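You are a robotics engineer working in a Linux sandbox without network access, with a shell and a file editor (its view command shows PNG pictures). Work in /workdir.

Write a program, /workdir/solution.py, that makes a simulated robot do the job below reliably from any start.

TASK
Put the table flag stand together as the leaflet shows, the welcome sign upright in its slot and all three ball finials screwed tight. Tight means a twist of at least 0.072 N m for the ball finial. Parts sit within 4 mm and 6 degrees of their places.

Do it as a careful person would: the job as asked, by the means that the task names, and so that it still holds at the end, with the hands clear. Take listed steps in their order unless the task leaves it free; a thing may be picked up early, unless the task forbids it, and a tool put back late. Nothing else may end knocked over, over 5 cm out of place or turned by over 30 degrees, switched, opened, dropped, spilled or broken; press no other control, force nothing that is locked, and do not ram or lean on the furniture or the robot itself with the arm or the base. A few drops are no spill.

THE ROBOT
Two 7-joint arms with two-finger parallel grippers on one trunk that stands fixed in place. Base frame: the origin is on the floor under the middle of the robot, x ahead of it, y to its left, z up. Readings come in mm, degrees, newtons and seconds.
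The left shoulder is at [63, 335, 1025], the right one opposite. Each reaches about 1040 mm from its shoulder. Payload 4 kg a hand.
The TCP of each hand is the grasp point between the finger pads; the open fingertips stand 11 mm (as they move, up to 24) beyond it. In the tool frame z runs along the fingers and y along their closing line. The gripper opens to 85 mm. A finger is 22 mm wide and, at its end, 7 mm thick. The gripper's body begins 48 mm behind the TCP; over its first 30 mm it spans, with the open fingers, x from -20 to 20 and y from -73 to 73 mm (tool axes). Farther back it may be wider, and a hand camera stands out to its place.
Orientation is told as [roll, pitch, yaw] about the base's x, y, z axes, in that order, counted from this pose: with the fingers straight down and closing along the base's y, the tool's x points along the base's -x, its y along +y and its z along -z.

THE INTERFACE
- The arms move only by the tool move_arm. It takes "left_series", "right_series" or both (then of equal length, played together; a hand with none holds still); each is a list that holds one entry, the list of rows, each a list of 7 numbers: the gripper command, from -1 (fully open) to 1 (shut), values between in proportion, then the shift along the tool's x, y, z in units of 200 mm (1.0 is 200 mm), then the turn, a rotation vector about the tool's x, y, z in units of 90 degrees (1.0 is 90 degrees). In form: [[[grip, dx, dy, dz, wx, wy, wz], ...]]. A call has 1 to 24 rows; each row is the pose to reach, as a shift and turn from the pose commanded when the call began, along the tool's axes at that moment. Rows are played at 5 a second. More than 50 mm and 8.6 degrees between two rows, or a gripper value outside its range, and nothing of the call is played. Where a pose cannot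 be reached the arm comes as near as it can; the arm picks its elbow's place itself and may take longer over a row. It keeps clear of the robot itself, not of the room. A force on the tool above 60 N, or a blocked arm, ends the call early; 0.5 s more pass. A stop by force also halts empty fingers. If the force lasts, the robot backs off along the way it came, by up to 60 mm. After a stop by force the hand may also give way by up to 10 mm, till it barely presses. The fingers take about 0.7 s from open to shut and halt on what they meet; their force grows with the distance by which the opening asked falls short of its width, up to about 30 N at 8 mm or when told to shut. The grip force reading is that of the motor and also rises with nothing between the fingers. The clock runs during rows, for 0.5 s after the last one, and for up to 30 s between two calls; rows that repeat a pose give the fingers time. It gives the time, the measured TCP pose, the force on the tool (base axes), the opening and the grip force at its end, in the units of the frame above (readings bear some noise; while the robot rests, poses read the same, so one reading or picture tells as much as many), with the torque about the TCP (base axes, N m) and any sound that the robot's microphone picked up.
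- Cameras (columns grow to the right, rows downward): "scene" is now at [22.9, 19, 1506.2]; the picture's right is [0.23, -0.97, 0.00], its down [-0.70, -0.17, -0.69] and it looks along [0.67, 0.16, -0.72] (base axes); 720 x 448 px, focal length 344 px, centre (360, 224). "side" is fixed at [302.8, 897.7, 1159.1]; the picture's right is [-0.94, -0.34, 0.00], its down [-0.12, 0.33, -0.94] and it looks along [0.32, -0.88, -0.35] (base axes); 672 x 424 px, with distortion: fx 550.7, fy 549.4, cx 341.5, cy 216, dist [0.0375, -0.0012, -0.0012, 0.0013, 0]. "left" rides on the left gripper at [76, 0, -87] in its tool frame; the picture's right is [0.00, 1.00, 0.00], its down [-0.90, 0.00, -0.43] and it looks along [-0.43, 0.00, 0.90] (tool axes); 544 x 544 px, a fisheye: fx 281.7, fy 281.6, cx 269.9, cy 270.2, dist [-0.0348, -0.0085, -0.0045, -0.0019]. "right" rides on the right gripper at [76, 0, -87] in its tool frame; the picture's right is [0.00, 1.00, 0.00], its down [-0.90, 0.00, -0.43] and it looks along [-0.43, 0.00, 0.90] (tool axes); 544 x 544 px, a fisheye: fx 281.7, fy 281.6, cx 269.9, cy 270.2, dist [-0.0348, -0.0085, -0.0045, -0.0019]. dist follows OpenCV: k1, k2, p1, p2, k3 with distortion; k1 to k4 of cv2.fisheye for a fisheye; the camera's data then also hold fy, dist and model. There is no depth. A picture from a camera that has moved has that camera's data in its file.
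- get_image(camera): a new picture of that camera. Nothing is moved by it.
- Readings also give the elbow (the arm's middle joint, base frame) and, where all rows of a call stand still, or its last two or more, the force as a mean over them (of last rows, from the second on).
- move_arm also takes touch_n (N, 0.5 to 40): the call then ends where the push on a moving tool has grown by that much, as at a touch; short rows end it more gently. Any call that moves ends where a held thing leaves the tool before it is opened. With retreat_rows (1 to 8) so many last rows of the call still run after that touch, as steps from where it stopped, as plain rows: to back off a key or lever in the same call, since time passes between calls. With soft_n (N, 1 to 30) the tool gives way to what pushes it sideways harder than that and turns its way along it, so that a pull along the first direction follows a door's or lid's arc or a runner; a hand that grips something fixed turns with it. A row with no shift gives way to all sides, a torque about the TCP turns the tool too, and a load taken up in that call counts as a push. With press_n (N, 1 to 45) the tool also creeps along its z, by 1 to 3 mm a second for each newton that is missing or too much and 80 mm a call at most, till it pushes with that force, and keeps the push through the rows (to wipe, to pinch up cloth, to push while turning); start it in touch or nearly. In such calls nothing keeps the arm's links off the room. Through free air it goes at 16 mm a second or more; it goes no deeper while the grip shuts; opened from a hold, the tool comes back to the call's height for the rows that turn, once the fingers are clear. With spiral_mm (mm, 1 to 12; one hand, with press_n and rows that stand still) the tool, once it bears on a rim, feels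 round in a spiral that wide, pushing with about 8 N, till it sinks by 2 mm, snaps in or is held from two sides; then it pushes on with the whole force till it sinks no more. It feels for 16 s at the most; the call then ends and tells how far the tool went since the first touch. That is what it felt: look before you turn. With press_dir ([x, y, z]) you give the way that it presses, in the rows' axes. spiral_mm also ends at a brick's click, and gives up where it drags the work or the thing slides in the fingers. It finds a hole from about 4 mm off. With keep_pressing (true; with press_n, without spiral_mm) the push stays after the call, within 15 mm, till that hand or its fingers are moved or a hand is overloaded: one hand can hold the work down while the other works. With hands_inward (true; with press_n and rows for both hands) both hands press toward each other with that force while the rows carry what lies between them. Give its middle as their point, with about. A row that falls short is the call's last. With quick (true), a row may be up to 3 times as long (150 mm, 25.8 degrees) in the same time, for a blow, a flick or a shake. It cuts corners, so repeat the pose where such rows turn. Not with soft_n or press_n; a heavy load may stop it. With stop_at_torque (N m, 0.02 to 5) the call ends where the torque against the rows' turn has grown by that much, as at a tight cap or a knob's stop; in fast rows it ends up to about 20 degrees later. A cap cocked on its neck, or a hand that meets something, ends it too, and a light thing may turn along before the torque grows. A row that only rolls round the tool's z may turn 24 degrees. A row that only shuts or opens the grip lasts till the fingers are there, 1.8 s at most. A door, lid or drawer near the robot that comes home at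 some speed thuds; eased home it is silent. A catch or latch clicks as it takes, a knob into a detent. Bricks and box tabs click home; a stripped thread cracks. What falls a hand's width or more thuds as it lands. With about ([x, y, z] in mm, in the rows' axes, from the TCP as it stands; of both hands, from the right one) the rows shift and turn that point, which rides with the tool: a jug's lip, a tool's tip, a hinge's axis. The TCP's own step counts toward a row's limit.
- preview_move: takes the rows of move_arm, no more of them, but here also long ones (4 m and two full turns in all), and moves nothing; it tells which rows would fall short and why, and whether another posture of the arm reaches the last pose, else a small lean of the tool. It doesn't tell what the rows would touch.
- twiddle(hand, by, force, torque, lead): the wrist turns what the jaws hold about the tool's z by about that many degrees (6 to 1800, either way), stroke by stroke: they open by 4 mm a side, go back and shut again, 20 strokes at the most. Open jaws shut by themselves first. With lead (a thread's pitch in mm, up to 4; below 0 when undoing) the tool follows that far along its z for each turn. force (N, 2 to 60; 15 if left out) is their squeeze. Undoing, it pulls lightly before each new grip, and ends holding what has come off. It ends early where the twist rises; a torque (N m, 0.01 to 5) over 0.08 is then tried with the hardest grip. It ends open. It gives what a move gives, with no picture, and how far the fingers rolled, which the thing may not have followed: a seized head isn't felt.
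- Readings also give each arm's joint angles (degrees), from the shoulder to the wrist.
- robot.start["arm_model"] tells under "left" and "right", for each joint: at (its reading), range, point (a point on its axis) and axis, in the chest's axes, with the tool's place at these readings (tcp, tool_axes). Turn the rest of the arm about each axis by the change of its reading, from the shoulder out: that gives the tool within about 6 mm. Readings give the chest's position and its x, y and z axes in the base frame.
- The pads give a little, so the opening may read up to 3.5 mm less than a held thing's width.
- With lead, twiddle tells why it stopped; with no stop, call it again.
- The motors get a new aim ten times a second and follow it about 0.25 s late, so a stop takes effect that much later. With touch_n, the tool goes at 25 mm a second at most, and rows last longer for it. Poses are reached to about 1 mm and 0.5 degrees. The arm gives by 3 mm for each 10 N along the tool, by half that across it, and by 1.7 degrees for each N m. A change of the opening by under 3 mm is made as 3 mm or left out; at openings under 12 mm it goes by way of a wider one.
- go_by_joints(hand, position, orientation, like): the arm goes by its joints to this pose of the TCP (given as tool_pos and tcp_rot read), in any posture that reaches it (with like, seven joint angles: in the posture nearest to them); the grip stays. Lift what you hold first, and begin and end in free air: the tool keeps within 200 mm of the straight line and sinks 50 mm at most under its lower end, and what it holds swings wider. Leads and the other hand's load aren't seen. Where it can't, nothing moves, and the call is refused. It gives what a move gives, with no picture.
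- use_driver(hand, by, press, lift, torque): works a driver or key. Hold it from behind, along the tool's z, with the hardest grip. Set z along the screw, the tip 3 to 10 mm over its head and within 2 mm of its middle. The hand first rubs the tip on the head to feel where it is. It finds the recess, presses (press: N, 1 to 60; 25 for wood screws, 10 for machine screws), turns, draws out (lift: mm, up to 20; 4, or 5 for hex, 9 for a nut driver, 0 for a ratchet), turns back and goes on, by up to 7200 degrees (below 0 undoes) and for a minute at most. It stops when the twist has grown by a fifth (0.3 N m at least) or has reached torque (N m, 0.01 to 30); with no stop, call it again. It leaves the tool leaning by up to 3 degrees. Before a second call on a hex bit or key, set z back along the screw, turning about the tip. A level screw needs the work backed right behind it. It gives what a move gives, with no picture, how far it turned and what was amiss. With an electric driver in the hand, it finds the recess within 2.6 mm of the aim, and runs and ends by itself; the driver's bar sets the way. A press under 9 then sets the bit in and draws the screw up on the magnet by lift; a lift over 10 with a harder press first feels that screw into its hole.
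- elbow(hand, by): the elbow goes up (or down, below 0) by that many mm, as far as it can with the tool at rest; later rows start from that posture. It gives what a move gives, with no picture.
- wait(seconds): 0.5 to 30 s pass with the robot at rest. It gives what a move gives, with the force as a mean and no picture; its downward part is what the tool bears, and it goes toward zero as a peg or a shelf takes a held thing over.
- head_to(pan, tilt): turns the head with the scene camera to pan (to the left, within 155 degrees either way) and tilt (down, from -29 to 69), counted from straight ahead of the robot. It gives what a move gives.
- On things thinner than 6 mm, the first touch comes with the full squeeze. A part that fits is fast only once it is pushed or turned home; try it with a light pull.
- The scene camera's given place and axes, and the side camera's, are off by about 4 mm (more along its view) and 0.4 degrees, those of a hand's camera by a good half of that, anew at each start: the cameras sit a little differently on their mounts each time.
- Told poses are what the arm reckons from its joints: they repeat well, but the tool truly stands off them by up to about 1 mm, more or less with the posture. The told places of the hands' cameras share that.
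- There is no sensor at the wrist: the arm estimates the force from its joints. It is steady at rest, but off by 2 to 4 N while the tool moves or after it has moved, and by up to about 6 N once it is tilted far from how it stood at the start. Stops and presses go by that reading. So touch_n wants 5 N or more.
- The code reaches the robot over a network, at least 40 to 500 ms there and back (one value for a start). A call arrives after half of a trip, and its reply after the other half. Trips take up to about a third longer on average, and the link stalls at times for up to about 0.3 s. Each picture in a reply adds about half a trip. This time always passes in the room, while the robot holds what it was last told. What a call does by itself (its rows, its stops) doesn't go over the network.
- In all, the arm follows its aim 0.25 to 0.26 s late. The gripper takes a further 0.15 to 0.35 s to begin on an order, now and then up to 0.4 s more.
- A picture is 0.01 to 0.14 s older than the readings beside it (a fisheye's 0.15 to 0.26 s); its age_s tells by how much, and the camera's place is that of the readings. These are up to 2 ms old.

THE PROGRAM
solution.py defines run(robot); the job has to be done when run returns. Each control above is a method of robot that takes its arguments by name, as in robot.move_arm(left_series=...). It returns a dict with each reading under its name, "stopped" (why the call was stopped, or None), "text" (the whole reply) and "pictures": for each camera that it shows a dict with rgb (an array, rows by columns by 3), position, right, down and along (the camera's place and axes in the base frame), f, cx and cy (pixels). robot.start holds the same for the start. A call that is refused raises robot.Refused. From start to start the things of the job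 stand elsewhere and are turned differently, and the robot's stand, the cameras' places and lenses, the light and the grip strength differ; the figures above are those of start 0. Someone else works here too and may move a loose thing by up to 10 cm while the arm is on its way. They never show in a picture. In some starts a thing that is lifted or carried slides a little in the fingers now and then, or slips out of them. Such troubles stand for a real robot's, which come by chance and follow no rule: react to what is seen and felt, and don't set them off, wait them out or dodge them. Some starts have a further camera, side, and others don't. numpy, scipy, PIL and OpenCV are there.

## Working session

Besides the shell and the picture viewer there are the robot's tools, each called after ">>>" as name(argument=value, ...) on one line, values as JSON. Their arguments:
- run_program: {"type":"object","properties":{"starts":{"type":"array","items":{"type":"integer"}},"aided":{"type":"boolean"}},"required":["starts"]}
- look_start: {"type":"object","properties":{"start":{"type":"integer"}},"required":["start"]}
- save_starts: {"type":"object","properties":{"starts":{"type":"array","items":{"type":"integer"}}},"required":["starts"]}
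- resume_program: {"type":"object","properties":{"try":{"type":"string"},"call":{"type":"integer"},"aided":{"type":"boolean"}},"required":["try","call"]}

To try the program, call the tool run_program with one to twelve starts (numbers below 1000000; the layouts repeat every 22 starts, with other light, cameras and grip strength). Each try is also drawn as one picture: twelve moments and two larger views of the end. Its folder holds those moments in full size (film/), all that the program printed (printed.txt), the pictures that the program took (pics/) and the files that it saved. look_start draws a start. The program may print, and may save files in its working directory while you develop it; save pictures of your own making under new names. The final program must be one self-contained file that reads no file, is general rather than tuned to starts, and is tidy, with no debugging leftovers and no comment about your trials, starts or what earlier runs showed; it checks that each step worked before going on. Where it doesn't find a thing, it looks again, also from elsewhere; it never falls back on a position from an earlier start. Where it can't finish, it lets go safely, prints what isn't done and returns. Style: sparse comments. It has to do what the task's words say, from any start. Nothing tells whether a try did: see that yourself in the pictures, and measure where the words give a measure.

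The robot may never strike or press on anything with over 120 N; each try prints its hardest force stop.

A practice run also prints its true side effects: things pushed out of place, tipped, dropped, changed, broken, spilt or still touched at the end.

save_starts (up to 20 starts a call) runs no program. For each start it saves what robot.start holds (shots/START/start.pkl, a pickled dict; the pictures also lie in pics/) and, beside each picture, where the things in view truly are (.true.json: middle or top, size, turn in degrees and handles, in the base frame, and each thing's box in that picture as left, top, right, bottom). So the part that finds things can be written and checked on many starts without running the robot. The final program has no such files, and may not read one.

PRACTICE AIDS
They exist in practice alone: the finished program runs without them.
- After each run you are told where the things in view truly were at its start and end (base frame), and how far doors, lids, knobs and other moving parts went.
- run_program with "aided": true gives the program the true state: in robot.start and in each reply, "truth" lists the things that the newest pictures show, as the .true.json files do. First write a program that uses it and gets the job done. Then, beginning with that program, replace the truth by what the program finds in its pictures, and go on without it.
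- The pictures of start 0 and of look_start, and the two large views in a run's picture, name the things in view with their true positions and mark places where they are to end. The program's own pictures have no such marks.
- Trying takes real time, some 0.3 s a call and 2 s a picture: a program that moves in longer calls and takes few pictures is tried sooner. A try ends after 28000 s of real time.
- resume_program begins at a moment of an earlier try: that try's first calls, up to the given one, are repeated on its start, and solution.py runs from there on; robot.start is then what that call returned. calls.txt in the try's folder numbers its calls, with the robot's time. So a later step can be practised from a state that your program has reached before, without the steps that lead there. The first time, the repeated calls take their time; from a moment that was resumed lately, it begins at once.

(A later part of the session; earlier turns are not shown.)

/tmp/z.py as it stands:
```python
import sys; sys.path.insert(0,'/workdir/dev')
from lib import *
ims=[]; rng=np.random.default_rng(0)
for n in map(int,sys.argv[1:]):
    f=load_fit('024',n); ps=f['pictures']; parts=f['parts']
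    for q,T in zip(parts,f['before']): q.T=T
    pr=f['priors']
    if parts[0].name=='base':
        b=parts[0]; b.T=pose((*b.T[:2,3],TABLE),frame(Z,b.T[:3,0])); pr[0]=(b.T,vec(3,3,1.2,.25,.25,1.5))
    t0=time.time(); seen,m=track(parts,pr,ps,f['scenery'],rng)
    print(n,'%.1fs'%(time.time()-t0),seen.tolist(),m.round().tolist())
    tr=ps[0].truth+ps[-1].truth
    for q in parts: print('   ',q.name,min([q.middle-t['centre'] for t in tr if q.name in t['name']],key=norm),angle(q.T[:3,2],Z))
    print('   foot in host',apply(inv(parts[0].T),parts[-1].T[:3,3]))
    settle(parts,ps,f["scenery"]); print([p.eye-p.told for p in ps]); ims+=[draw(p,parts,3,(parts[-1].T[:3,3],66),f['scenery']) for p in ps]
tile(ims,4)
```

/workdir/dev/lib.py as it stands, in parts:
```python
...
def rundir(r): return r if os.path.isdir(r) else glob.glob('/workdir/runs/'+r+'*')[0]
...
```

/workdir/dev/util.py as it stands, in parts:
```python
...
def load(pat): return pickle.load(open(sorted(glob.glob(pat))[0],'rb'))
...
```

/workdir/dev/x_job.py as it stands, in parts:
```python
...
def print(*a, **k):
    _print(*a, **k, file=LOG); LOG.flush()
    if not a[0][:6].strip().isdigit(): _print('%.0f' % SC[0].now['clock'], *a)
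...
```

```bash
cd /workdir/dev; cat g_job.py; cat x_hooks.py x_job.py; cat lg.sh build.sh restore.py mkres.py
```

```text
# ----------------------------------------------------------------- the job

FLIP = rot(X, 180)
FARTHEST = 762.0
ASIDE = 45.0
# What the masts and flags will take up, counted from under the middle hole with y away from the robot
FLAG_ROOM = Shape([("brass", block((-110, 110), (-20, 20), (30, 205))),
                   ("white", block((-170, 170), (-20, 65), (75, 175)))])


class Job(Handler):
    def __init__(self, robot):
        super().__init__(robot)
        self.gathered, self.tight, self.to_go = set(), set(), {}
        self.pulls, self.reviewed = 0, False

    @property
    def facing(self):
        """1 if the sign's side of the base faces the robot, else -1."""
        return np.sign(self.base.T[0, 1])

    def aside(self, flag):
        """By how many degrees a flag points behind the line of the masts."""
        return self.facing * wrap(heading(flag.T[:3, 0]) - heading(self.base.T[:3, 0]))

    def slot_goal(self):
        return Goal(self.base, [pose(SLOT - 8 * Z, rot(Z, turn)) for turn in (0, 180)], 0, 8,
                    SLOT + grid((-48, 48), (0,), (0,)))

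    def hole_goal(self, hole):
        return Goal(self.base, [pose(hole - 21 * Z, rot(Z, roll)) for roll in ROLLS], 0, 21, [hole])

    def sleeve_goal(self, mast):
        """Flags go on turned aside, where they leave room for the work on the finials."""
        along = heading(mast.T[:3, :3].T @ self.base.T[:3, 0])
        asides = np.repeat(np.arange(-75, 76, 15), 2)
        seats = [pose((top_of(mast) - SLEEVE) * Z, rot(Z, along + self.facing * aside) @ (FLIP if i % 2 else UPRIGHT))
                 for i, aside in enumerate(asides)]
        return Goal(mast, seats, 2 * (asides < 30) + np.abs(asides - ASIDE) / 30, 62, [top_of(mast) * Z])

    def stud_goal(self, mast):
        seats = [pose((top_of(mast) - ENGAGED) * Z, rot(Z, roll)) for roll in ROLLS]
        return Goal(mast, seats, 0, ENGAGED, [top_of(mast) * Z])

    def mast_in(self, hole):
        spot = apply(self.base.T, hole - 21 * Z)
        return next((mast for mast in self.masts if mast.host is self.base and norm(mast.T[:3, 3] - spot) < 30), None)

    def empty_hands(self, keep=()):
        for arm in self.arms:
            if arm.load and arm.load not in keep:
                self.put_down(arm, Goal(None, *self.free_spots(arm.load), 15))

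    def draw_base(self):
        """Hooks the open fingers behind the base and draws it back within reach."""
        self.pulls += 1
        back, middle = self.facing * self.base.T[:3, 1], self.base.T[:3, 3]
        edge = middle + (37.5 if self.facing > 0 else 9.5) * back + 30 * Z
        boxes, body = self.scenery(self.base, *self.guests(self.base)), beads(self.base.boxes)
        options = []
        for lean, camera, slant in grid((24, 30, 36, 42), (0, 180), range(-24, 25, 8)):
            R = tool_down(heading(back) + camera, lean, heading(back))
            T = pose(edge - (fingertip(85) - 15) * R[:, 2] + 14 * rot(np.cross(back, Z), lean) @ back, R)
            way = -level(heading(back) + slant)
            pull = way * (4 + (middle[0] - FARTHEST + 12) / -way[0])
            slide = np.array([pose(k * pull) for k in np.linspace(0, 1, 5)])
            room = clearance(carried(slide, body), boxes, 10)
            stations = np.concatenate([with_retreat(T), slide @ T, with_retreat(slide[-1] @ T)])
            cost = (lean / 10 + abs(slant) / 12 - room[1:].min() + crowding(stations[None], 85, boxes)[0]
                    + crowding(with_retreat(T)[None], 85, self.scenery())[0])
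            options += [(cost + arm.strain(stations).max(), arm, T, pull) for arm in self.arms
                        if not arm.load and room[1:].min() > 1]
        if self.shove(self.base, options, 85, 25):
            self.review()

    def gather(self, part):
        """Brings a flag or finial forward if the masts and flags would shut it in."""
        self.empty_hands()
        room = Part("", FLAG_ROOM, self.base.T @ pose(HOLES[1] - 30 * Z, rot(Z, 90 - 90 * self.facing)))
        self.parts.append(room)
        plan = self.plan(part, Goal(None, *self.free_spots(part), 15))
        self.parts.remove(room)
        if not plan:
            i = self.flags.index(part) if part in self.flags else 1
            mast = Part("", TALL_MAST if i == 1 else SHORT_MAST, self.base.T @ pose(HOLES[i] - 21 * Z))
            goal = self.sleeve_goal(mast) if part in self.flags else self.stud_goal(mast)
            for _ in range(3):
                self.find(part)
                if self.set_aside(part, goal) or self.set_aside(part) or not self.nudge(part):
                    break
        self.gathered.add(part)

    def mount(self, candidates, goal):
        """Puts one of the loose candidates in its seat."""
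        self.empty_hands([arm.load for arm in self.arms
                          if arm.load in candidates and self.daring < 0.8 and self.seats_for(arm, goal)])
        if not any(arm.load for arm in self.arms):
            loose = [part for part in candidates if not part.host]
            known = [part for part in loose if part.local is not None]
            direct = (part for part in known if len(known) > 1 and self.plan(part, goal))
            self.fetch(next(direct, (known or loose)[0]), goal)
        arm = next(arm for arm in self.arms if arm.load)
        self.tight.discard(arm.load)
        self.to_go.pop(arm.load, None)
        self.insert(arm, goal)

    def shaft_grips(self, arm, mast, turn=0.0, keep_clear=NOTHING):
        """Paths that take a mast by its shaft from the side and turn it, as (cost, path), the best first."""
        foot, best = mast.T[:3, 3], top_of(mast) - 81
        ways = grid(np.arange(-100, 101, 8.0), (70, 80, 87), np.arange(best + 3, 45, -6.0))
        T = np.array([backed(pose(apply(mast.T, height * Z), tool_down(way, lean)), 13) for way, lean, height in ways])
        arcs = np.stack([turned(np.eye(4), rot(Z, k * turn), foot) @ T for k in np.linspace(0, 1, 5)], 1)
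        stations = np.concatenate([with_retreat(T), arcs[:, 1:-1], with_retreat(arcs[:, -1])], 1)
        cost = arm.strain(stations).max(1) + np.abs(ways[:, 1] - 80) / 15 + np.abs(ways[:, 2] - best) / 10
        near = self.ranked(cost, 500)
        riders = self.guests(mast)
        cost = (cost[near] + crowding(with_retreat(T[near]), 26, np.concatenate([NOTHING] + [p.boxes for p in riders]))
                + crowding(stations[near], 26, np.concatenate([SURROUNDS, self.scenery(mast, *riders), keep_clear])))
        return [(cost[i], arcs[near[i]]) for i in self.ranked(cost, 30)]

    def hold(self, arm, mast, path):
        self.approach(arm, path, 26)
        spot, pictures = backed(path[0], -13)[:3, 3], [self.snap(arm)]
        on_shaft = apply(inv(mast.T), spot)
        self.inspect(mast, pictures)
        self.expect(self.chain(mast), pictures)
        self.close_in(arm, shifted(path[0], (apply(mast.T, on_shaft) - spot) * (1, 1, 0)), 12)

    def turning_plan(self, mast, error):
        for turn in (error, error / 2, error / 3, error / 5):
            options = [(cost, arm, path) for arm in self.arms for cost, path in self.shaft_grips(arm, mast, turn)]
            for i in self.ranked(np.array([option[0] for option in options]), 30):
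                _, arm, path = options[i]
                if self.can_follow(arm, [backed(path[0], AWAY), *path, backed(path[-1], AWAY)]):
                    return arm, path, turn
        raise Trouble("there is no grasp to turn the mast")

    def aim(self, flag, aside, tolerance):
        """Turns the flag's mast by its shaft until the flag points that far aside."""
        self.empty_hands()
        mast = flag.host
        for _ in range(7):
            error = self.facing * (aside - self.aside(flag))
            if abs(error) < tolerance:
                return
            arm, path, turn = self.turning_plan(mast, error)
            self.park(arm.other)
            self.hold(arm, mast, path)
            if abs(error) < 10:
                turn = np.clip(self.facing * (aside - self.aside(flag)), turn - 3, turn + 3)
            start, turns = arm.T, np.linspace(0, turn, min(int(abs(turn) / 4) + 2, 24))
            arm.play([(turned(start, rot(Z, t), backed(start, -13)[:3, 3]), 1.0) for t in turns])
            flag.T = turned(flag.T, rot(Z, turn), flag.T[:3, 3])
            self.let_go(arm)
            self.inspect(mast, [self.snap(arm)])
        raise Trouble(f"the {flag.name} doesn't point the right way")

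    @staticmethod
    def arc(centre, lean, start, end):
        """Tool poses that hold a ball at a lean and swing round the upright through it."""
        ways = np.linspace(start, end, int(np.ceil(abs(end - start) / 7.5)) + 1)
        return np.array([backed(pose(centre, tool_down(way, lean)), 16) for way in ways])

    def screwing_plan(self, finial, flag):
        """The hand that turns the finial, its stroke as (lean, start, end), and the other's path to the shaft."""
        mast, centre = finial.host, apply(finial.T, BALL * Z)
        boxes = np.concatenate([SURROUNDS, self.scenery(finial, mast)])
        options = []
        for arm in self.arms:
            for side, lean, sweep in grid((-30, -15, 0, 15, 30), (18, 25, 32, 40), (60, 90, 120, 150)):
                way = heading(centre - arm.chain.shoulder) + side
                stroke = lean, way + sweep / 2, way - sweep / 2
                arc = self.arc(centre - THREAD / 2 * Z, *stroke)[::2]
                stations = np.concatenate([arc, with_retreat(arc[0]), with_retreat(arc[-1])])
                cost = arm.strain(stations).max() / 2 + lean / 20 + 400 / sweep + abs(side) / 40
                if np.isfinite(cost):
                    options.append((cost + crowding(stations[None], 30, boxes)[0], arm, stroke, stations))
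        for flag_swing, i in grid((75, 0), self.ranked(np.array([option[0] for option in options]), 25)):
            _, arm, stroke, stations = options[i]
            if self.can_follow(arm, [backed(stations[0], AWAY), *stations[:-8]]):
                swept = np.concatenate([placed(T, hand_boxes(30)) for T in stations[::2]])
                swept[:, 3, :3] += 8
                swept = np.concatenate([swept] + [placed(turned(flag.T, rot(Z, -turn), centre), flag.shape.boxes[1:])
                                                  for turn in range(0, flag_swing, 8)])
                for _, path in self.shaft_grips(arm.other, mast, 0, swept)[:10]:
                    if self.can_follow(arm.other, [backed(path[0], AWAY), path[0]]):
                        return arm, stroke, path[:1]
        raise Trouble("there is no way to turn the finial")

    def twist(self, arm, centre, lean, start, end):
        """Swings the open hand to start, takes the ball and turns it to end."""
        now = start + wrap(heading(arm.T[:3, 0]) - start)
        arm.play([(T, grip_for(30)) for T in (arm.T, *self.arc(centre, lean, now, start))])
        poses = self.arc(centre, lean, start, end)
        arm.play([(poses[0], grip_for(30))] + [(T, 1.0) for T in poses])
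        if not pinched(arm.opening, 18):
            raise Trouble("the finial isn't between the fingers")

    def tighten(self, finial, flag):
        """Screws the finial down while the other hand holds the mast, then turns the flag straight by it."""
        self.empty_hands()
        arm, stroke, path = self.screwing_plan(finial, flag)
        mast, (lean, start, end) = finial.host, stroke
        self.park(arm)
        self.hold(arm.other, mast, path)
        self.approach(arm, self.arc(apply(finial.T, BALL * Z), *stroke)[::2], 30)
        pictures = self.snaps(arm)
        self.inspect(mast, pictures)
        self.expect([finial], pictures)
        centre = apply(finial.T, BALL * Z)
        self.close_in(arm, self.arc(centre, *stroke)[0], 18)
        centre -= self.thread_left(finial) * Z
        self.screw_down(arm, finial, flag, centre, stroke)
        self.tight.add(finial)
        arm.open_to(30)
        self.let_go(arm.other)
        for _ in range(5):
            self.inspect(mast, self.snaps(arm))
            turn = np.clip(-self.facing * self.aside(flag), end - start, start - end)
            if abs(turn) < 1.5:
                break
            self.twist(arm, centre, lean, (start + end - turn) / 2, (start + end + turn) / 2)
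            arm.open_to(30)
            flag.T = turned(flag.T, rot(Z, turn), flag.T[:3, 3])
        self.let_go(arm)

    @staticmethod
    def thread_left(finial):
        return max(0.0, finial.local[2, 3] - (top_of(finial.host) - ENGAGED - THREAD))

    def screw_down(self, arm, finial, flag, centre, stroke):
        """Turns the finial until it sits on the flag and the mast, or the ball, slips in the full grip."""
        lean, start, end = stroke
        left, first = self.thread_left(finial), heading(flag.T[:3, 0])
        to_go, spent, swung = self.to_go.get(finial, 360 * THREAD / PITCH), 0.0, 0.0
        while spent < 4000 and swung < 70:
            sweep = 50 if swung > 20 else np.clip(to_go - 130, 50, start - end)
            self.twist(arm, centre + left * Z, lean, start, start - sweep)
            self.inspect(finial, [self.snap(arm.other)])
            left, swung = self.thread_left(finial), wrap(first - heading(flag.T[:3, 0]))
            spent, to_go = spent + sweep, to_go - sweep
            if left > 1.5:
                to_go = max(to_go, 360 * (left - 1) / PITCH)
            elif swung > (30 if to_go < 0 else 70) or to_go < -500:
                return
            self.to_go[finial] = to_go
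        raise Trouble("the finial doesn't go down its thread")

    def steps(self):
        """The next steps in the leaflet's order, as (description, action, arguments); any one may go first."""
        masts = [self.mast_in(hole) for hole in HOLES]
        if self.base.T[0, 3] > FARTHEST and self.pulls < 3:
            return [("draw the base nearer", self.draw_base)]
        for part in self.flags + self.finials:
            if part not in self.gathered and part.local is not None and not any(masts) and self.daring < 0.8:
                return [(f"bring the {part.name} forward", self.gather, part)]
        if self.sign.host is not self.base:
            return [("put the sign in its slot", self.mount, [self.sign], self.slot_goal())]
        todo = [("set a mast", self.mount, self.masts[:1] if i == 1 else self.masts[1:], self.hole_goal(HOLES[i]))
                for i in (0, 2, 1) if not masts[i]]
        if todo:
            return todo
        for flag in self.flags:
            if flag.host in masts and not -25 < self.aside(flag) < 110:
                return [(f"turn the {flag.name} aside", self.aim, flag, ASIDE, 15)]
        todo = [(f"put the {self.flags[i].name} on", self.mount, [self.flags[i]], self.sleeve_goal(masts[i]))
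                for i in (2, 0, 1) if self.flags[i].host is not masts[i]]
        if todo:
            return todo
        for i in (2, 1, 0):
            finial = next((finial for finial in self.finials if finial.host is masts[i]), None)
            if finial in self.tight:
                continue
            if i and self.aside(self.flags[i - 1]) < 22:
                return [(f"turn the {self.flags[i - 1].name} aside", self.aim, self.flags[i - 1], ASIDE, 15)]
            if finial:
                return [("screw a finial tight", self.tighten, finial, self.flags[i])]
            return [("put a finial on", self.mount, self.finials, self.stud_goal(masts[i]))]
        if not self.reviewed:
            return [("check the stand", self.review)]
        return [(f"turn the {flag.name} straight", self.aim, flag, 0, 2)
                for flag in self.flags if abs(self.aside(flag)) > 3.5]

    def free_hands(self):
        """Draws the hands out of the work, but for one that still holds its load."""
        for arm in sorted(self.arms, key=lambda arm: -arm.T[2, 3]):
            if arm.load and not pinched(arm.opening, arm.grasps.width):
                self.lose(arm.load)
                arm.load = None
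            if not arm.load:
                self.let_go(arm)

    def assemble(self):
        """Works through the steps and looks again after each that fails; True once none is left."""
        failures, description = 0, "look the table over"
        for count in range(80):
            try:
                self.daring = 0.3 * failures
                self.free_hands()
                if failures == 3:
                    self.survey()
                if failures or not count:
                    self.review()
                todo = self.steps()
                if not todo:
                    return True
                description, action, *arguments = todo[failures // 2 % len(todo)]
                self.reviewed = False
                action(*arguments)
                failures, self.reviewed = 0, action == self.review
            except (Trouble, self.robot.Refused) as trouble:
                print(f"Could not {description}: {trouble}")
                failures += 1
                if failures == 7:
                    break
        return False

    def withdraw(self):
        for action, *arguments in [(self.free_hands,), (self.empty_hands,), *((self.park, arm) for arm in self.arms)]:
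            try:
                action(*arguments)
            except (Trouble, self.robot.Refused) as trouble:
                print(f"Could not draw the hands back: {trouble}")


def run(robot):
    job = Job(robot)
    done = job.assemble()
    job.withdraw()
    if done:
        print("The flag stand is together.")
    else:
        undone = [f"the {part.name} isn't mounted" for part in job.pieces if not part.rides_on(job.base)]
        undone += ["a finial isn't tight" for finial in job.finials if finial not in job.tight]
        print("Not done:", "; ".join(undone or ["the flags' direction isn't confirmed"]))


import pickle, time, traceback
np.set_printoptions(precision=1, suppress=True, linewidth=170)
TRUTH = {}
T0 = time.process_time()
def log(*a):
    print('%6.0f' % SC[0].now['clock'], *a, flush=True)
SC = []
_init = Scene.__init__
def init(s, robot):
    SC.append(s); s.count = 0; s.note = ''
    get = robot.get_image
    def get_image(**k):
        r = get(**k); s.truth = r.get('truth') or []; s.raw = r['pictures'][k['camera']]; return r
    robot.get_image = get_image
    _init(s, robot)
Scene.__init__ = init
_snap = Scene.snap
def snap(s, arm):
    p = _snap(s, arm); s.count += 1; p.n = s.count; p.side = arm.side; p.truth = s.truth
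    cv2.imwrite('p%03d.jpg' % p.n, s.raw['rgb'][..., ::-1], [cv2.IMWRITE_JPEG_QUALITY, 97, cv2.IMWRITE_JPEG_SAMPLING_FACTOR, cv2.IMWRITE_JPEG_SAMPLING_FACTOR_444])
    pickle.dump(dict(pic={k: v for k, v in s.raw.items() if k != 'rgb'}, side=arm.side, tool=p.tool, blockers=p.blockers, camera=s.cameras.get(arm), truth=s.truth,
                     parts=[(q.name, None if q.local is None else q.T) for q in s.parts], hosts=[s.parts.index(q.host) if q.host in s.parts else q.host and q.host.side for q in s.parts], now={k: v for k, v in s.now.items() if k not in ('pictures', 'text', 'truth', 'arm_model')}), open('p%03d.pkl' % p.n, 'wb'))
    return p
Scene.snap = snap
def versus(part, truth):
    ts = [t for t in truth if t['name'] == part.name.replace('base', 'flag stand base')]
    if part.local is None: return 'NONE'
    if not ts: return ''
    t = min(ts, key=lambda t: norm(part.middle - t['centre']))
    yaw = heading(-part.T[:3, 2] if 'finial' in part.name else part.T[:3, 0])
    if part.name.endswith(('mast', 'finial')) and part.host: return 'err %s tilt %.0f/%s' % (part.middle - t['centre'], angle(part.T[:3, 2], Z), t['tilt'])
    return 'err %s yaw %.0f/%.0f tilt %.0f/%s' % (part.middle - t['centre'], yaw, t['yaw'], angle(part.T[:3, 2], Z), t['tilt'])
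_examine = Scene.examine
def examine(s, part):
    r = _examine(s, part); log('examine', part.name, bool(r), 'p%d' % s.count, part.middle, versus(part, s.truth)); return r
Scene.examine = examine

FITS = []
def logged(f):
    def g(parts, priors, pictures, scenery, *a, **k):
        before = [p.T for p in parts]; DEPTH.append(1)
        seen, matched = f(parts, priors, pictures, scenery, *a, **k); DEPTH.pop()
        if parts[0].name and not DEPTH:
            FITS.append(dict(clock=SC[0].now['clock'], pics=[p.n for p in pictures], names=[p.name for p in parts], hosts=[parts.index(p.host) if p.host in parts else None for p in parts], before=before, after=[p.T for p in parts], priors=priors, scenery=scenery, seen=seen, matched=matched))
            pickle.dump(FITS[-1], open('f%03d.pkl' % len(FITS), 'wb'))
            SC[0].note = 'f%d p%s ' % (len(FITS), ','.join(str(p.n) for p in pictures)) + '; '.join('%s %s d%s %s' % (p.name[:6], ' '.join('%d/%d' % (m, s) for m, s in zip(matched[i], seen[i])), p.middle - apply(before[i], p.shape.middle), versus(p, pictures[-1].truth + pictures[0].truth)) for i, p in enumerate(parts))
        return seen, matched
    return g
DEPTH = []
fit, track = logged(fit), logged(track)
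def hook(cls, name, before=None, after=None):
    f = getattr(cls, name)
    def g(s, *a, **k):
        if before: log(name, before(s, *a, **k))
        r = f(s, *a, **k)
        if after: log(' ' + name, after(s, r, *a, **k))
        return r
    setattr(cls, name, g)
hook(Scene, 'survey', lambda s: '', lambda s, r: [p.name for p in s.parts if p.local is None])
hook(Handler, 'pick', lambda s, p, n: '%s %s w%.0f slew %.0f lean %.0f %s' % (p.name, n.arm.side, n.grasps.width, n.grasps.slew, angle(n.T[:3, 2], -Z), n.T[:3, 3]))
hook(Handler, 'close_in', None, lambda s, r, a, T, *x: '%s open %.1f off %s F %s | %s' % (a.side, a.opening, a.T[:3, 3] - T[:3, 3], s.now[a.side + '_wrist_force'], s.note))
hook(Handler, 'fit_load', None, lambda s, r, *a: s.note)
hook(Handler, 'carry', None, lambda s, r, a, *g: '%s lean %.0f' % (r[1], angle(a.T[:3, 2], -Z)))
hook(Handler, 'confirm', None, lambda s, r, *a: s.note)
hook(Handler, 'set_aside', lambda s, p, *a: p.name, lambda s, r, *a: r)
hook(Goal, 'offset', None, lambda s, r, *a: np.array(r))
hook(Scene, 'inspect', None, lambda s, r, *a: s.note)
hook(Scene, 'review', lambda s: '')
hook(Scene, 'lose', lambda s, p: p.name)
hook(Handler, 'shove', lambda s, p, o, *a: '%s %d options' % (p.name, sum(np.isfinite(x[0]) for x in o)), lambda s, r, p, *a: (r, p.middle))
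hook(Handler, 'hand_over', lambda s, p, *a: p.name, lambda s, r, *a: r)
hook(Job, 'aim', lambda s, f, *a: '%s %s from %.0f' % (f.name, a, s.aside(f)))
hook(Job, 'draw_base', lambda s: s.base.middle, lambda s, r: s.base.middle)
hook(Job, 'screwing_plan', None, lambda s, r, *a: (r[0].side, np.array(r[1]), r[2][0][:3, 3], 'lean %.0f' % angle(r[2][0][:3, 2], -Z)))
hook(Job, 'twist', None, lambda s, r, a, c, l, b, e: '%.0f open %.1f/%.1f grip %s/%s F %s T %s | F %s T %s' % (e - b, a.opening, a.other.opening, s.now[a.side + '_finger_force'], s.now[a.other.side + '_finger_force'], s.now[a.side + '_wrist_force'], s.now[a.side + '_torque'], s.now[a.other.side + '_wrist_force'], s.now[a.other.side + '_torque']))
_left = Job.thread_left
def thread_left(f):
    r = _left(f); log('  left %.2f' % r); return r
Job.thread_left = staticmethod(thread_left)
_absent = Scene.absent
def absent(s, part, pictures):
    v = presence(part, pictures, s.scenery(part))
    if v < 0.5: log('presence', part.name, '%.2f' % v, [p.n for p in pictures])
    return _absent(s, part, pictures)
Scene.absent = absent
_call = Rig.call
def call(s, name, **k):
    try: r = _call(s, name, **k)
    except s.robot.Refused as e:
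        log('REFUSED', name, e, np.array(k.get('position', 0)), np.array(k.get('like', 0)), 'from', np.array(s.now[k.get('hand', 'left') + '_joint angles'])); raise
    odd = {a: b for a, b in r.items() if a not in ('text', 'pictures', 'truth', 'clock', 'taken') and not a.startswith(('left_', 'right_', 'chest', 'head')) and 'allow a turn' not in a and a != 'stops so far' and b is not None}
    if odd: log('  !', name, str(r.get('stopped') or odd)[:90].replace('the force on the tool changed by as much as was asked','touch').split('; the')[0], [v for a, v in odd.items() if 'went' in a] or '')
    return r
Rig.call = call
_run = run
_print = print
def print(*a, **k):
    _print(*a, **k, file=LOG); LOG.flush()
    if not a[0][:6].strip().isdigit(): _print('%.0f' % SC[0].now['clock'], *a)
LOG = open('log.txt', 'w')
class Enough(BaseException): pass
LIMIT, TROUBLES = 3600, 6
_steps = Job.steps
def steps(s):
    r = _steps(s); log('STEP', [x[0] for x in r], 'cpu %.0f' % (time.process_time() - T0))
    s.troubles = getattr(s, 'troubles', 0) + (s.daring > 0)
    if r and (s.now['clock'] > LIMIT or s.troubles > TROUBLES): raise Enough
    return r
Job.steps = steps
def run(robot):
    try: _run(robot)
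    except Enough: print('stopped early')
    finally:
        s = SC[0]; print('cpu %.0f pictures %d' % (time.process_time() - T0, s.count))
# lg.sh run from to : log lines by clock, the last fitted part only
awk -v a=$2 -v b=$3 '{ if ($1+0>0) t=$1; if (t>=a && t<=b) print }' /workdir/runs/$1/log.txt | sed -E 's/(f[0-9]+ p[0-9,]+) .*; ([^;]*)$/\1 .. \2/' | grep -v -E "review|REFUSED" | cut -c1-${W:-170}
cd /workdir/dev; cat a_core.py b_boxes.py b_shapes.py c_vision.py d_motion.py e_scene.py f_handling.py g_job.py > ../solution.py
if [ "$1" != clean ]; then cat x_hooks.py x_job.py $1 >> ../solution.py; fi
cd /tmp; python -c "exec(open(\"/workdir/solution.py\").read())"
from lib import *
def restore(D,n):
    D=rundir(D); d=pickle.load(open(D+'/p%03d.pkl'%n,'rb')); j=Job(FakeRobot(d['now'])); j.cameras={a:1 for a in j.arms}
    for p,(_,T) in zip(j.parts,d['parts']): p.local=T
    for p,h in zip(j.parts,d['hosts']):
        if isinstance(h,int): p.hand_to(j.parts[h])
        elif h: a=j.arms[h=='right']; p.hand_to(a); a.load=p
    ys=beads(j.scenery(j.leaflet))[:,1]; j.span=vec(ys.min(),ys.max())
    return j
def sketch(j,extra=(),out='/tmp/m.png'):
    ims=[]
    for A,o in ((np.array([[0,-1,0],[-1,0,0]]),(700,1050)),(np.array([[1,0,0],[0,0,-1]]),(0,1500))):
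        im=np.full((1050,1400 if not ims else 1100,3),255,np.uint8)
        for bs,c in ((j.scenery(j.leaflet),(0,120,0)),(j.arms[0].boxes(),(255,0,0)),(j.arms[1].boxes(),(0,0,255)),(extra,(0,0,0))):
            for B in bs: cv2.polylines(im,[cv2.convexHull(np.int32(apply(B,grid((-1,1),(-1,1),(-1,1))*B[3,:3])@A.T+o))],True,c,1,cv2.LINE_AA)
        ims.append(im)
    cv2.imwrite(out,cv2.resize(np.hstack(ims),None,fx=.6,fy=.6,interpolation=cv2.INTER_AREA))
# python mkres.py RUN N LIMIT [extra python run with j] : hooked build that starts from the state known at picture N
from restore import *
import subprocess
D=rundir(sys.argv[1]); n=int(sys.argv[2]); d=pickle.load(open(D+'/p%03d.pkl'%n,'rb')); c=cams(D)
L=lambda a: None if a is None else np.asarray(a).tolist()
open('/tmp/x_res.py','w').write(f'''
ARM={START['arm_model']!r}
PARTS={[L(T) for _,T in d['parts']]!r}
HOSTS={d['hosts']!r}
CAMS={ {k:(L(v[0]),L(v[1])) for k,v in c.items()}!r}
LIMIT={sys.argv[3]}
_jinit=Job.__init__
def jinit(j,robot):
    robot.start.setdefault('arm_model',ARM)
    _jinit(j,robot)
    for p,T in zip(j.parts,PARTS): p.local=None if T is None else np.array(T)
    for p,h in zip(j.parts,HOSTS):
        if isinstance(h,int): p.hand_to(j.parts[h])
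    j.cameras={{a:tuple(map(np.array,CAMS[a.side])) for a in j.arms}}
    ys=beads(j.scenery(j.leaflet))[:,1]; j.span=vec(ys.min(),ys.max()); j.gathered=set(j.pieces)
    {sys.argv[4] if len(sys.argv)>4 else 'pass'}
Job.__init__=jinit
''')
subprocess.run(['sh','/workdir/dev/build.sh','/tmp/x_res.py'])
```

```bash
cd /workdir; sh dev/lg.sh 035_start78 900 1100; echo ------; W=190 sh dev/lg.sh 035_start82 1480 2700 | grep -v -E "twist|left [0-9]"
```

```text
   922 examine ball finial True p99 [552.4 167.6 749.6] err [-0.6  0.6  0.6] yaw -53/32 tilt 94/88
   922 pick ball finial left w18 slew 0 lean 34 [544.9 179.4 767.7]
   942  close_in left open 17.6 off [-0.  -0.1 -0.1] F [-1.3, 0.2, 1.1] | f40 p100 ball f 24/43 d[ 0.9 -0.1 -0. ] err [0.3 0.5 0.6] yaw -53/32 tilt 94/88
   945  fit_load f41 p101 ball f 28/48 d[ 0.1 -0.1 -0.6] err [ 0.3  0.4 -0. ] tilt 91/88
   958  carry True lean 57
   966  fit_load f42 p102,103 .. ball f 28/48 9/16 d[ 1.8 -0.1  1.1] err [ 1.2 -0.2  1. ] tilt 4/3
   967  carry False lean 53
   970  fit_load f43 p104,105 .. ball f 29/50 10/19 d[-0.2 -0.2 -0.4] err [ 0.8 -0.1  0.2] tilt 0/1
   976  fit_load f44 p106,107 .. ball f 27/50 9/14 d[-0.   0.1  0.2] err [0.9 0.1 0.7] tilt 0/1
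   976  offset [1.8 2.7 1. ]
   980  fit_load f45 p108,109 .. ball f 30/49 8/14 d[ 0.1 -0.  -0.1] err [1.  0.3 0.6] tilt 1/1
   980  offset [1.9 2.6 0.4]
   983   ! move_arm {'heard': 'thud'} 
   989  offset [ 0.1 -0.2  0.1]
   989 presence ball finial 0.14 [110, 111]
Could not put a finial on: the ball finial isn't seen in its place
  1015 examine base True p113 [706.6  -4.9 755.5] err [0.6 1.1 0.5] yaw 89/89 tilt 0/0
  1015  inspect f47 p112,113 .. welcom 23/29 20/32 d[-0.  -0.1  0.1] err [0.3 0.4 0.1] yaw -91/-91 tilt 1/0
  1015  inspect f48 p112,113 .. red fl 89/142 104/136 d[ 0.3 -0.8 -0.9] err [ 0.4  0.3 -0.4] yaw 44/44 tilt 1/179
  1015  inspect f49 p112,113 .. pink f 75/119 67/92 d[-0.2  0.  -0.1] err [0.  1.1 0.3] yaw 44/44 tilt 0/1
  1015  inspect f50 p112,113 .. ball f 3/31 4/37 d[-0.3  0.5 -0. ] err [100.7 -30.4 149.7] tilt 0/88
  1015 presence ball finial 0.12 [112, 113]
  1043  inspect f51 p114,115 .. ball f 6/43 5/46 d[-0.5 -0.  -0.6] err [100.2 -30.6 149.1] tilt 0/88
  1043 presence ball finial 0.17 [114, 115]
  1043 lose ball finial
  1043 STEP ['put a finial on'] cpu 68
  1054 examine ball finial True p117 [549.8 240.5 748.3] err [-0.2  0.5 -0.7] yaw 44/43 tilt 88/88
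  1054 pick ball finial right w18 slew 0 lean 28 [539.7 233.  768.3]
  1074  close_in right open 17.6 off [-0.8 -0.3 -0.5] F [-0.3, 2.2, 1.4] | f52 p118 ball f 30/42 d[ 0.2  0.5 -0. ] err [ 0.   1.  -0.7] yaw 44/43 tilt 88/88
  1078  fit_load f53 p119 ball f 32/44 d[-0.2  0.3 -0.3] err [-0.8 -0.  -1. ] tilt 87/88
  1088  carry True lean 60
  1095  fit_load f54 p120,121 .. ball f 25/42 12/20 d[-0.4 -0.5 -0.2] err [-0.3  0.  -0.3] tilt 2/1
  1097  carry False lean 61
  1100  fit_load f55 p122,123 .. ball f 29/44 13/20 d[-0.2 -0.1 -0.2] err [0.4 0.1 0.3] tilt 2/2
------
  1488  inspect f77 p168,169 .. ball f 26/42 10/16 d[-0.9  2.9 -0.4] err [-0.4  1.6 -0.4] tilt 0/0
  1495  inspect f78 p170,171 .. ball f 25/45 8/13 d[ 0.2  0.2 -0.2] err [-0.7  1.3 -0.2] tilt 0/0
  1500 STEP ['put a finial on'] cpu 107
  1524 examine ball finial True p173 [619.6 137.5 748.9] err [-0.4  0.5 -0.1] yaw -68/-68 tilt 86/88
  1524 pick ball finial left w18 slew 0 lean 26 [614.9 148.6 767.5]
  1540  close_in left open 17.2 off [-1.1  0.1 -0.3] F [-0.2, 0.6, -1.3] | f79 p174 ball f 26/43 d[ 0.4 -0.1 -0. ] err [ 0.   0.3 -0.1] yaw -68/-68 tilt 86/88
Could not put a finial on: stopped in row 6 (left hand): the held thing left the tool; the commanded pose is now the measured one
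  1542 lose ball finial
  1560 examine base True p176 [708.   31.3 753.9] err [ 0.   0.3 -1.1] yaw -89/-89 tilt 0/0
  1560  inspect f80 p175,176 .. welcom 14/33 27/39 d[ 0.1 -0.3 -0.4] err [ 0.3 -0.3 -0.4] yaw -89/-90 tilt 1/0
  1560 presence welcome sign 0.48 [175, 176]
  1560  inspect f81 p175,176 .. red fl 66/111 81/101 d[-1.3 -0.  -0.8] err [-0.5 -0.5 -0.6] yaw -46/-46 tilt 1/2
  1560  inspect f82 p175,176 .. pink f 83/119 59/90 d[-1.1 -0.5 -0.5] err [-0.1 -0.2 -0.3] yaw -45/-45 tilt 1/2
  1560  inspect f83 p175,176 .. ball f 10/22 22/31 d[-0.2 -0.6 -0.8] err [-0.1 -0.4 -0.9] tilt 0/0
  1560 STEP ['put a finial on'] cpu 112
  1594 examine ball finial True p178 [ 689.5 -144.4  748.7] err [-0.5  0.6 -0.3] yaw 138/52 tilt 89/88
  1594 pick ball finial right w18 slew 15 lean 17 [ 689.4 -149.2  769. ]
  1620  close_in right open 17.6 off [-0.1  0.8 -0.1] F [0.8, 0.5, 1.1] | f84 p179 ball f 26/41 d[-0.1  0.1 -0. ] err [-0.7  0.8 -0.4] yaw 139/52 tilt 89/88
  1623  fit_load f85 p180 ball f 21/40 d[ 0.5  0.6 -0.1] err [-0.8  1.7  0.2] tilt 91/88
  1640  carry True lean 106
  1657  fit_load f86 p181,182,183 .. ball f 22/39 9/16 16/24 d[0.5 0.5 1.5] err [0.1 1.5 0.7] tilt 2/3
  1659  carry False lean 104
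  1661  fit_load f87 p184,185 .. ball f 22/41 21/29 d[ 1.4 -0.   0.3] err [0.9 1.6 1.4] tilt 0/0
  1666  fit_load f88 p186,187 .. ball f 13/32 20/27 d[-0.5  0.2 -0.7] err [ 0.7  2.  -0.1] tilt 3/0
  1666  offset [ 1.8 -1.1  1.9]
  1673  offset [ 0.3 -0.5  0.5]
  1673  confirm f89 p188,189 .. ball f 13/33 35/46 d[-0.1  0.1  0.3] err [2.9 2.  0.3] tilt 1/0
  1673 STEP ['screw a finial tight'] cpu 118
  1673  screwing_plan ('left', array([ 32. ,  35.9, -84.1]), array([711.5,  37.4, 838.5]), 'lean 87')
  1698  inspect f90 p190 .. ball f 31/51 d[-0.4 -2.  -0.3] err [ 2.6 -0.5 -0.9] tilt 1/0
  1704  close_in right open 11.6 off [-0.2 -0.2  0.2] F [-2.0, -1.8, 0.2] | f90 p190 .. ball f 31/51 d[-0.4 -2.  -0.3] err [ 2.6 -0.5 -0.9] tilt 1/0
  1714  inspect f91 p191,192 .. ball f 8/20 46/71 d[-2.3  0.4 -0.2] err [ 0.3 -0.  -0.3] tilt 0/0
  1720  close_in left open 17.6 off [-0.  -0.4 -0. ] F [1.2, 0.7, 0.0] | f91 p191,192 .. ball f 8/20 46/71 d[-2.3  0.4 -0.2] err [ 0.3 -0.  -0.3] tilt 0/0
  1727  inspect f92 p193 .. ball f 17/26 d[ 2.4  0.5 -1.3] err [ 3.1 -0.6 -0.3] tilt 1/1
  1738  inspect f93 p194 .. ball f 17/26 d[ 1.9 -0.5 -1.4] err [ 3.5 -1.2 -0.7] tilt 2/1
  1750  inspect f94 p195 .. ball f 14/23 d[-0.8 -0.6 -1.4] err [ 3.5 -1.7 -1.1] tilt 1/0
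  1761  inspect f95 p196 .. ball f 17/30 d[-0.2  1.8 -1. ] err [ 3.4 -1.  -1.2] tilt 1/1
  1773  inspect f96 p197 .. ball f 18/30 d[ 0.3 -0.5 -0.9] err [ 3.6 -0.8 -0.3] tilt 1/1
  1784  inspect f97 p198 .. ball f 19/27 d[ 0.6 -0.5 -1.2] err [ 4.1 -1.4 -0.8] tilt 2/0
  1795  inspect f98 p199 .. ball f 22/31 d[-0.5  0.7 -1.1] err [ 3.5 -0.7 -1.1] tilt 1/1
  1806  inspect f99 p200 .. ball f 17/30 d[ 0.4  0.3 -0.9] err [ 3.9 -1.6 -1.3] tilt 2/1
  1818  inspect f100 p201 .. ball f 18/29 d[ 0.6 -0.3 -1.1] err [ 4.4 -1.1 -0.7] tilt 2/1
  1830  inspect f101 p202 .. ball f 17/29 d[-0.3  0.7 -1.1] err [ 4.  -1.4 -0.9] tilt 2/1
  1841  inspect f102 p203 .. ball f 16/29 d[ 0.2 -1.3 -1. ] err [ 4.2 -1.9 -1.1] tilt 2/0
  1852  inspect f103 p204 .. ball f 15/27 d[-0.6  0.6 -0.9] err [ 3.6 -1.1 -1.3] tilt 1/0
  1864  inspect f104 p205 .. ball f 17/28 d[ 0.6 -0.3 -1.1] err [ 3.2 -1.5 -0.6] tilt 2/0
  1875  inspect f105 p206 .. ball f 18/29 d[-0.5  0.6 -1.3] err [ 3.7 -1.  -1.2] tilt 1/0
  1886  inspect f106 p207 .. ball f 19/28 d[-0.6  1.8 -1.3] err [ 3.1 -0.4 -1.5] tilt 1/1
  1898  inspect f107 p208 .. ball f 16/28 d[ 0.7 -1.  -1. ] err [ 2.8 -0.8 -0.6] tilt 2/1
  1909  inspect f108 p209 .. ball f 15/19 d[-0.1  0.1 -0.9] err [ 2.6 -0.7 -0.8] tilt 1/1
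  1920  inspect f109 p210 .. ball f 11/27 d[-2.6  0.5 -0.9] err [ 2.  -0.3 -1. ] tilt 1/1
  1928  inspect f110 p211 .. ball f 33/48 d[-0.7 -0.8 -0.7] err [-0.4 -0.1 -0.8] tilt 0/0
  1936  inspect f112 p212 .. ball f 28/45 d[-1.5  0.5 -1.4] err [ 0.3 -0.3 -0.9] tilt 0/0
  1943  inspect f114 p213 .. ball f 28/51 d[-0.7  0.  -1.2] err [ 0.7 -0.  -0.7] tilt 0/0
  1952  inspect f115 p214,215 .. ball f 22/39 35/51 d[-1.6  0.1 -0.5] err [-0.7  0.  -0.4] tilt 0/0
  1960  inspect f116 p216,217 .. ball f 28/41 26/45 d[-0.2  0.1 -0.4] err [-0.5  0.1 -0.4] tilt 0/0
  1964 STEP ['put a finial on'] cpu 140
  1964 survey 
  2088 examine ball finial True p231 [608.7 151.6 752.4] err [-5.3 -2.4 -2.6] yaw 25/-48 tilt 86/0
  2088  survey []
  2096 examine ball finial True p233 [613.9 156.  749.5] err [-0.1  2.  -5.5] yaw -133/-48 tilt 87/0
  2096 pick ball finial left w18 slew 0 lean 12 [619.6 163.  767.4]
  2116  close_in left open 17.2 off [ 1.2 -0.5  0.8] F [0.0, 0.5, -1.6] | f117 p234 ball f 12/43 d[-1.4 -3.6  0. ] err [-1.5 -1.6 -5.5] yaw -137/-48 tilt 87/0
  2119  fit_load f118 p235 ball f 13/31 d[4.7 1.4 0.5] err [ 2.4  0.5 -5.6] tilt 110/1
  2137  carry True lean 98
  2151  fit_load f119 p236,237,238 .. ball f 11/32 8/26 9/26 d[-0.5  0.5 -2.5] err [ 3.1 -2.8  1.2] tilt 3/110
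  2153  carry False lean 97
  2155  fit_load f120 p239,240 .. ball f 12/40 10/36 d[1.5 0.7 0.7] err [ 4.2 -1.9  1.9] tilt 11/109
  2157  carry False lean 92
  2159  fit_load f121 p241,242 .. ball f 22/41 0/0 d[-7.6  0.3 -0.4] err [-3.1 -0.5  0.7] tilt 45/104
Could not put a finial on: the ball finial can't be placed as it is held
  2201 examine base True p244 [706.7  32.3 754.5] err [-1.3  1.3 -0.5] yaw -90/-89 tilt 0/0
  2201  inspect f122 p243,244 .. welcom 27/33 0/0 d[-0.3 -0.3 -0.5] err [-1.3  0.7 -0.5] yaw -90/-90 tilt 0/0
  2201  inspect f123 p243,244 .. ball f 26/32 14/23 d[ 0.2 -0.5 -1.7] err [-1.6  0.4 -1.6] tilt 0/0
  2201  inspect f124 p243,244 .. pink f 82/112 51/74 d[-0.8 -0.3 -0.9] err [-1.   0.1 -0.8] yaw -46/-45 tilt 1/2
  2201  inspect f125 p243,244 .. ball f 14/23 21/30 d[-0.1  0.4 -1. ] err [-1.8  0.9 -1.1] tilt 0/0
  2201 STEP ['put a finial on'] cpu 169
  2210  carry True lean 10
  2212   ! move_arm stopped in row 6 (left hand): touch 
  2231 examine ball finial True p246 [553.1 129.1 748.9] err [ 0.1  1.1 -6.1] yaw -119/59 tilt 86/0
  2231 pick ball finial left w18 slew 0 lean 26 [558.9 139.9 767.3]
Could not put a finial on: the ball finial has moved
  2266 examine base True p249 [708.4  30.5 754.8] err [ 0.4 -0.5 -0.2] yaw -89/-89 tilt 0/0
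  2266  inspect f127 p248,249 .. welcom 18/30 27/43 d[-0.5  0.1 -0.1] err [ 0.2 -0.6 -0.1] yaw -90/-90 tilt 0/0
  2266  inspect f128 p248,249 .. ball f 29/43 16/29 d[-0.2  1.4 -0.2] err [-0.4  0.4 -0.2] tilt 0/0
  2266  inspect f129 p248,249 .. pink f 61/110 68/95 d[-0.1  0.9 -0.5] err [ 0.5 -0.5 -0.5] yaw -45/-45 tilt 1/2
  2266  inspect f130 p248,249 .. ball f 17/29 25/33 d[-0.1  0.8  0.2] err [-0.1  0.3  0.1] tilt 0/0
  2266 STEP ['put a finial on'] cpu 175
  2286 examine ball finial True p251 [551.3 127.4 749.1] err [-1.7 -0.6 -5.9] yaw -172/59 tilt 90/0
  2286 pick ball finial left w18 slew 0 lean 16 [560.9 129.3 767.5]
  2302  close_in left open 17.2 off [-0.6  0.3 -0.5] F [1.2, 1.8, -0.4] | f131 p252 ball f 14/43 d[-1.2 -0.1 -0. ] err [-2.8 -0.6 -5.9] yaw -172/59 tilt 90/0
  2305  fit_load f132 p253 ball f 9/34 d[1.7 0.7 0.6] err [-0.5 -0.2 -5.6] tilt 88/1
  2318  carry True lean 72
  2329  fit_load f133 p254,255 .. ball f 8/36 0/15 d[ 0.   0.  -0.7] err [ 4.9  0.1 -1.3] tilt 2/88
  2329 presence ball finial 0.46 [254, 255]
  2330  carry False lean 73
  2332  fit_load f134 p256,257 .. ball f 10/37 2/16 d[-0.2  0.2  0.1] err [ 4.7  0.3 -0.8] tilt 2/89
  2337  fit_load f135 p258,259 .. ball f 11/34 2/12 d[ 2.1 -0.1  0.6] err [ 7.  -0.  -0.6] tilt 8/89
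  2337  offset [ 4.6 -1.5  7.9]
  2344  offset [ 0.  -0.4  0. ]
  2344 presence ball finial 0.09 [260, 261]
Could not put a finial on: the ball finial isn't seen in its place
  2344 survey 
  2435  survey []
  2458 examine base True p275 [707.5  31.1 756. ] err [-0.5  0.1  1. ] yaw -89/-89 tilt 0/0
  2458  inspect f137 p274,275 .. welcom 22/29 20/33 d[-0.4  0.2 -0. ] err [-0.7  0.  -0. ] yaw -90/-90 tilt 0/0
  2458  inspect f138 p274,275 .. ball f 30/43 19/34 d[-0.1 -0.8  0.5] err [-1.3 -0.1  0.5] tilt 0/0
  2458  inspect f139 p274,275 .. ball f 2/36 1/25 d[-0.2 -0.2  0.2] err [ -1.7  89.  -30.3] tilt 0/0
  2458 presence ball finial 0.31 [274, 275]
  2458  inspect f140 p274,275 .. ball f 15/23 26/33 d[-0.3  0.1 -0.1] err [-1.2  0.4 -0.1] tilt 0/0
  2458 STEP ['screw a finial tight'] cpu 189
  2458  screwing_plan ('left', array([ 18. ,  27.3, -92.7]), array([708. , 124.9, 798.6]), 'lean 80')
  2486  inspect f141 p276 .. ball f 2/54 d[ 2.  -0.3 -0.8] err [  0.6  89.  -31.3] tilt 1/0
  2486 presence ball finial 0.09 [276]
Could not screw a finial tight: the ball finial isn't where it was
  2514 examine base True p278 [707.6  30.8 754.5] err [-0.4 -0.2 -0.5] yaw -89/-89 tilt 0/0
  2514  inspect f142 p277,278 .. welcom 23/35 16/30 d[ 0.7  1.  -0.2] err [ 0.6  0.6 -0.2] yaw -89/-90 tilt 0/0
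  2514 presence welcome sign 0.46 [277, 278]
  2514  inspect f143 p277,278 .. ball f 29/39 13/36 d[-0.4  0.  -0.7] err [ 0.   1.4 -0.5] tilt 0/0
  2514  inspect f144 p277,278 .. ball f 4/31 6/50 d[-1.3  0.5  0.4] err [  0.3  90.1 -30. ] tilt 1/0
  2514 presence ball finial 0.16 [277, 278]
  2533  inspect f145 p279,280 .. ball f 4/41 3/47 d[-1.1 -1.3  0.9] err [ -0.4  88.9 -29.4] tilt 0/0
  2533 presence ball finial 0.17 [279, 280]
  2533 lose ball finial
  2533  inspect f146 p277,278 .. ball f 4/6 8/11 d[ 1.1  0.7 -0.3] err [ 0.8  1.2 -0.4] tilt 0/0
  2533 STEP ['put a finial on'] cpu 198
  2533 survey 
  2611  survey []
  2636 examine ball finial True p294 [593.5 208.5 749.4] err [-0.5  0.5  0.4] yaw -174/98 tilt 89/88
  2636 set_aside ball finial
  2636  set_aside False
  2636 shove ball finial 0 options
  2636  shove (False, array([593.5, 208.5, 749.4]))
Could not put a finial on: there is no grasp for the ball finial
  2653 examine base True p296 [708.6  31.1 754.6] err [ 0.6  0.1 -0.4] yaw -89/-89 tilt 0/0
  2653  inspect f147 p295,296 .. welcom 9/31 26/31 d[-0.5  0.   0.1] err [ 0.4 -0.1  0.1] yaw -89/-90 tilt 2/0
  2653  inspect f148 p295,296 .. ball f 21/45 19/26 d[-0.3 -0.5 -0.1] err [-1.   0.9 -0.2] tilt 0/0
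  2653  inspect f149 p295,296 .. pink f 81/116 56/80 d[-0.2  0.7  0.1] err [-1.   0.4  0.2] yaw -45/-45 tilt 1/2
  2653  inspect f150 p295,296 .. ball f 11/15 21/27 d[-0.6 -0.   0.3] err [-0.7  1.2  0.2] tilt 0/0
  2653 STEP ['put a finial on'] cpu 211
stopped early
cpu 211 pictures 296
```

```bash
cd /workdir; grep -E "^ +9(6[6-9]|[78][0-9]) " runs/035_start78/log.txt | cut -c1-520; cd dev; export OMP_NUM_THREADS=1; cat z.py; python - <<'E'
from lib import *
D=rundir('035_start78')
for n in range(104,112):
    d=pickle.load(open(D+'/p%03d.pkl'%n,'rb'))
    print(n,d['side'],d['now']['left_tool_pos'],d['now']['left_wrist_force'],[(t['name'],t['centre'],t['tilt']) for t in d['truth'] if ('finial' in t['name'] and t['centre'][2]>800) or ('short' in t['name'] and t['centre'][1]<0)])
E
```

```text
   966  fit_load f42 p102,103 base 158/253 200/247 d[-1.3 -0.2  0.7] err [0.4 0.1 0.7] yaw 88/89 tilt 0/0; short  39/58 11/25 d[-0.2 -0.4  0.4] err [ 1.4  0.3 -0.1] tilt 1/0; white  69/172 19/29 d[-0.1 -0.4 -0.3] err [ 1.2 -0.5  0.2] yaw 43/43 tilt 1/1; ball f 28/48 9/16 d[ 1.8 -0.1  1.1] err [ 1.2 -0.2  1. ] tilt 4/3
   967  carry False lean 53
   970  fit_load f43 p104,105 base 151/243 203/250 d[-0.1  0.1  0.3] err [0.2 0.1 0.3] yaw 88/89 tilt 0/0; short  42/57 12/24 d[ 0.3 -0.1 -0. ] err [ 1.3  0.2 -0.5] tilt 1/0; white  82/174 17/29 d[ 0.2  0.1 -0.5] err [ 1.1 -0.4 -0.1] yaw 44/43 tilt 1/1; ball f 29/50 10/19 d[-0.2 -0.2 -0.4] err [ 0.8 -0.1  0.2] tilt 0/1
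   976  fit_load f44 p106,107 base 150/250 201/250 d[0.2 0.1 0.5] err [0.4 0.2 0.5] yaw 88/89 tilt 0/0; short  44/56 11/19 d[0.8 0.1 0.1] err [ 0.7  0.4 -0.4] tilt 1/0; white  82/173 18/29 d[ 1.1  0.1 -0.7] err [ 0.8 -0.3 -0.3] yaw 44/43 tilt 1/2; ball f 27/50 9/14 d[-0.   0.1  0.2] err [0.9 0.1 0.7] tilt 0/1
   976  offset [1.8 2.7 1. ]
   980  fit_load f45 p108,109 base 161/250 202/250 d[-0.  -0.1  0.4] err [0.3 0.  0.4] yaw 88/89 tilt 0/0; short  44/55 12/20 d[-0.1  0.   0.1] err [ 1.2 -0.6 -0.4] tilt 1/0; white  82/173 18/29 d[-0.3  0.2 -0.4] err [ 1.1 -0.2 -0.2] yaw 44/43 tilt 1/1; ball f 30/49 8/14 d[ 0.1 -0.  -0.1] err [1.  0.3 0.6] tilt 1/1
   980  offset [1.9 2.6 0.4]
   983   ! move_arm {'heard': 'thud'} 
   989  offset [ 0.1 -0.2  0.1]
   989 presence ball finial 0.14 [110, 111]
   989 review 
from lib import *
# z.py run partname half pN...
D,name,h=sys.argv[1:4]; h=int(h); ims=[]; size=int(os.environ.get('S',440))
for a in sys.argv[4:]:
    p=pic(D,int(a)); name,_,k=sys.argv[2].partition(':'); q=[q for q in p.parts if name in q.name][int(k or 0)]
    ts=[t for t in p.truth if t['name']==q.name]
    c=q.middle if q.local is not None else vec(*ts[0]['centre'])
    im=draw(p,[x for x in p.parts if x.local is not None and norm(x.middle-c)<200 and x.name!='leaflet'] if not os.environ.get('RAW') else [],size/2/h,(c,h)); cv2.putText(im,a,(4,18),0,.6,(0,0,255),2); ims.append(im)
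tile(ims,int(os.environ.get('C',3)))
104 left [678.1, 90.2, 923.2] [0.2, 1.0, -1.1] [('short mast', [689.0, -95.0, 818.0], 0), ('ball finial', [696.0, 84.0, 909.0], 1)]
105 right [678.1, 90.2, 923.3] [0.2, 0.9, -1.2] [('short mast', [689.0, -95.0, 818.0], 0), ('ball finial', [696.0, 84.0, 909.0], 1)]
106 left [679.2, 89.0, 915.7] [-0.2, 0.9, 4.4] [('short mast', [689.0, -95.0, 818.0], 0), ('ball finial', [697.0, 83.0, 901.0], 1)]
107 right [679.2, 89.0, 915.7] [-0.3, 0.8, 4.5] [('short mast', [689.0, -95.0, 818.0], 0), ('ball finial', [697.0, 83.0, 901.0], 1)]
108 left [678.3, 89.2, 915.8] [0.2, 0.0, -0.1] [('short mast', [689.0, -95.0, 818.0], 0), ('ball finial', [696.0, 83.0, 901.0], 1)]
109 right [678.3, 89.2, 915.8] [0.3, 0.1, -0.2] [('short mast', [689.0, -95.0, 818.0], 0), ('ball finial', [696.0, 83.0, 901.0], 1)]
110 left [645.2, 100.3, 942.3] [-0.2, -0.3, -0.5] [('short mast', [689.0, -95.0, 818.0], 0)]
111 right [645.2, 100.3, 942.3] [-0.3, -0.3, -0.4] [('short mast', [689.0, -95.0, 818.0], 0)]
```

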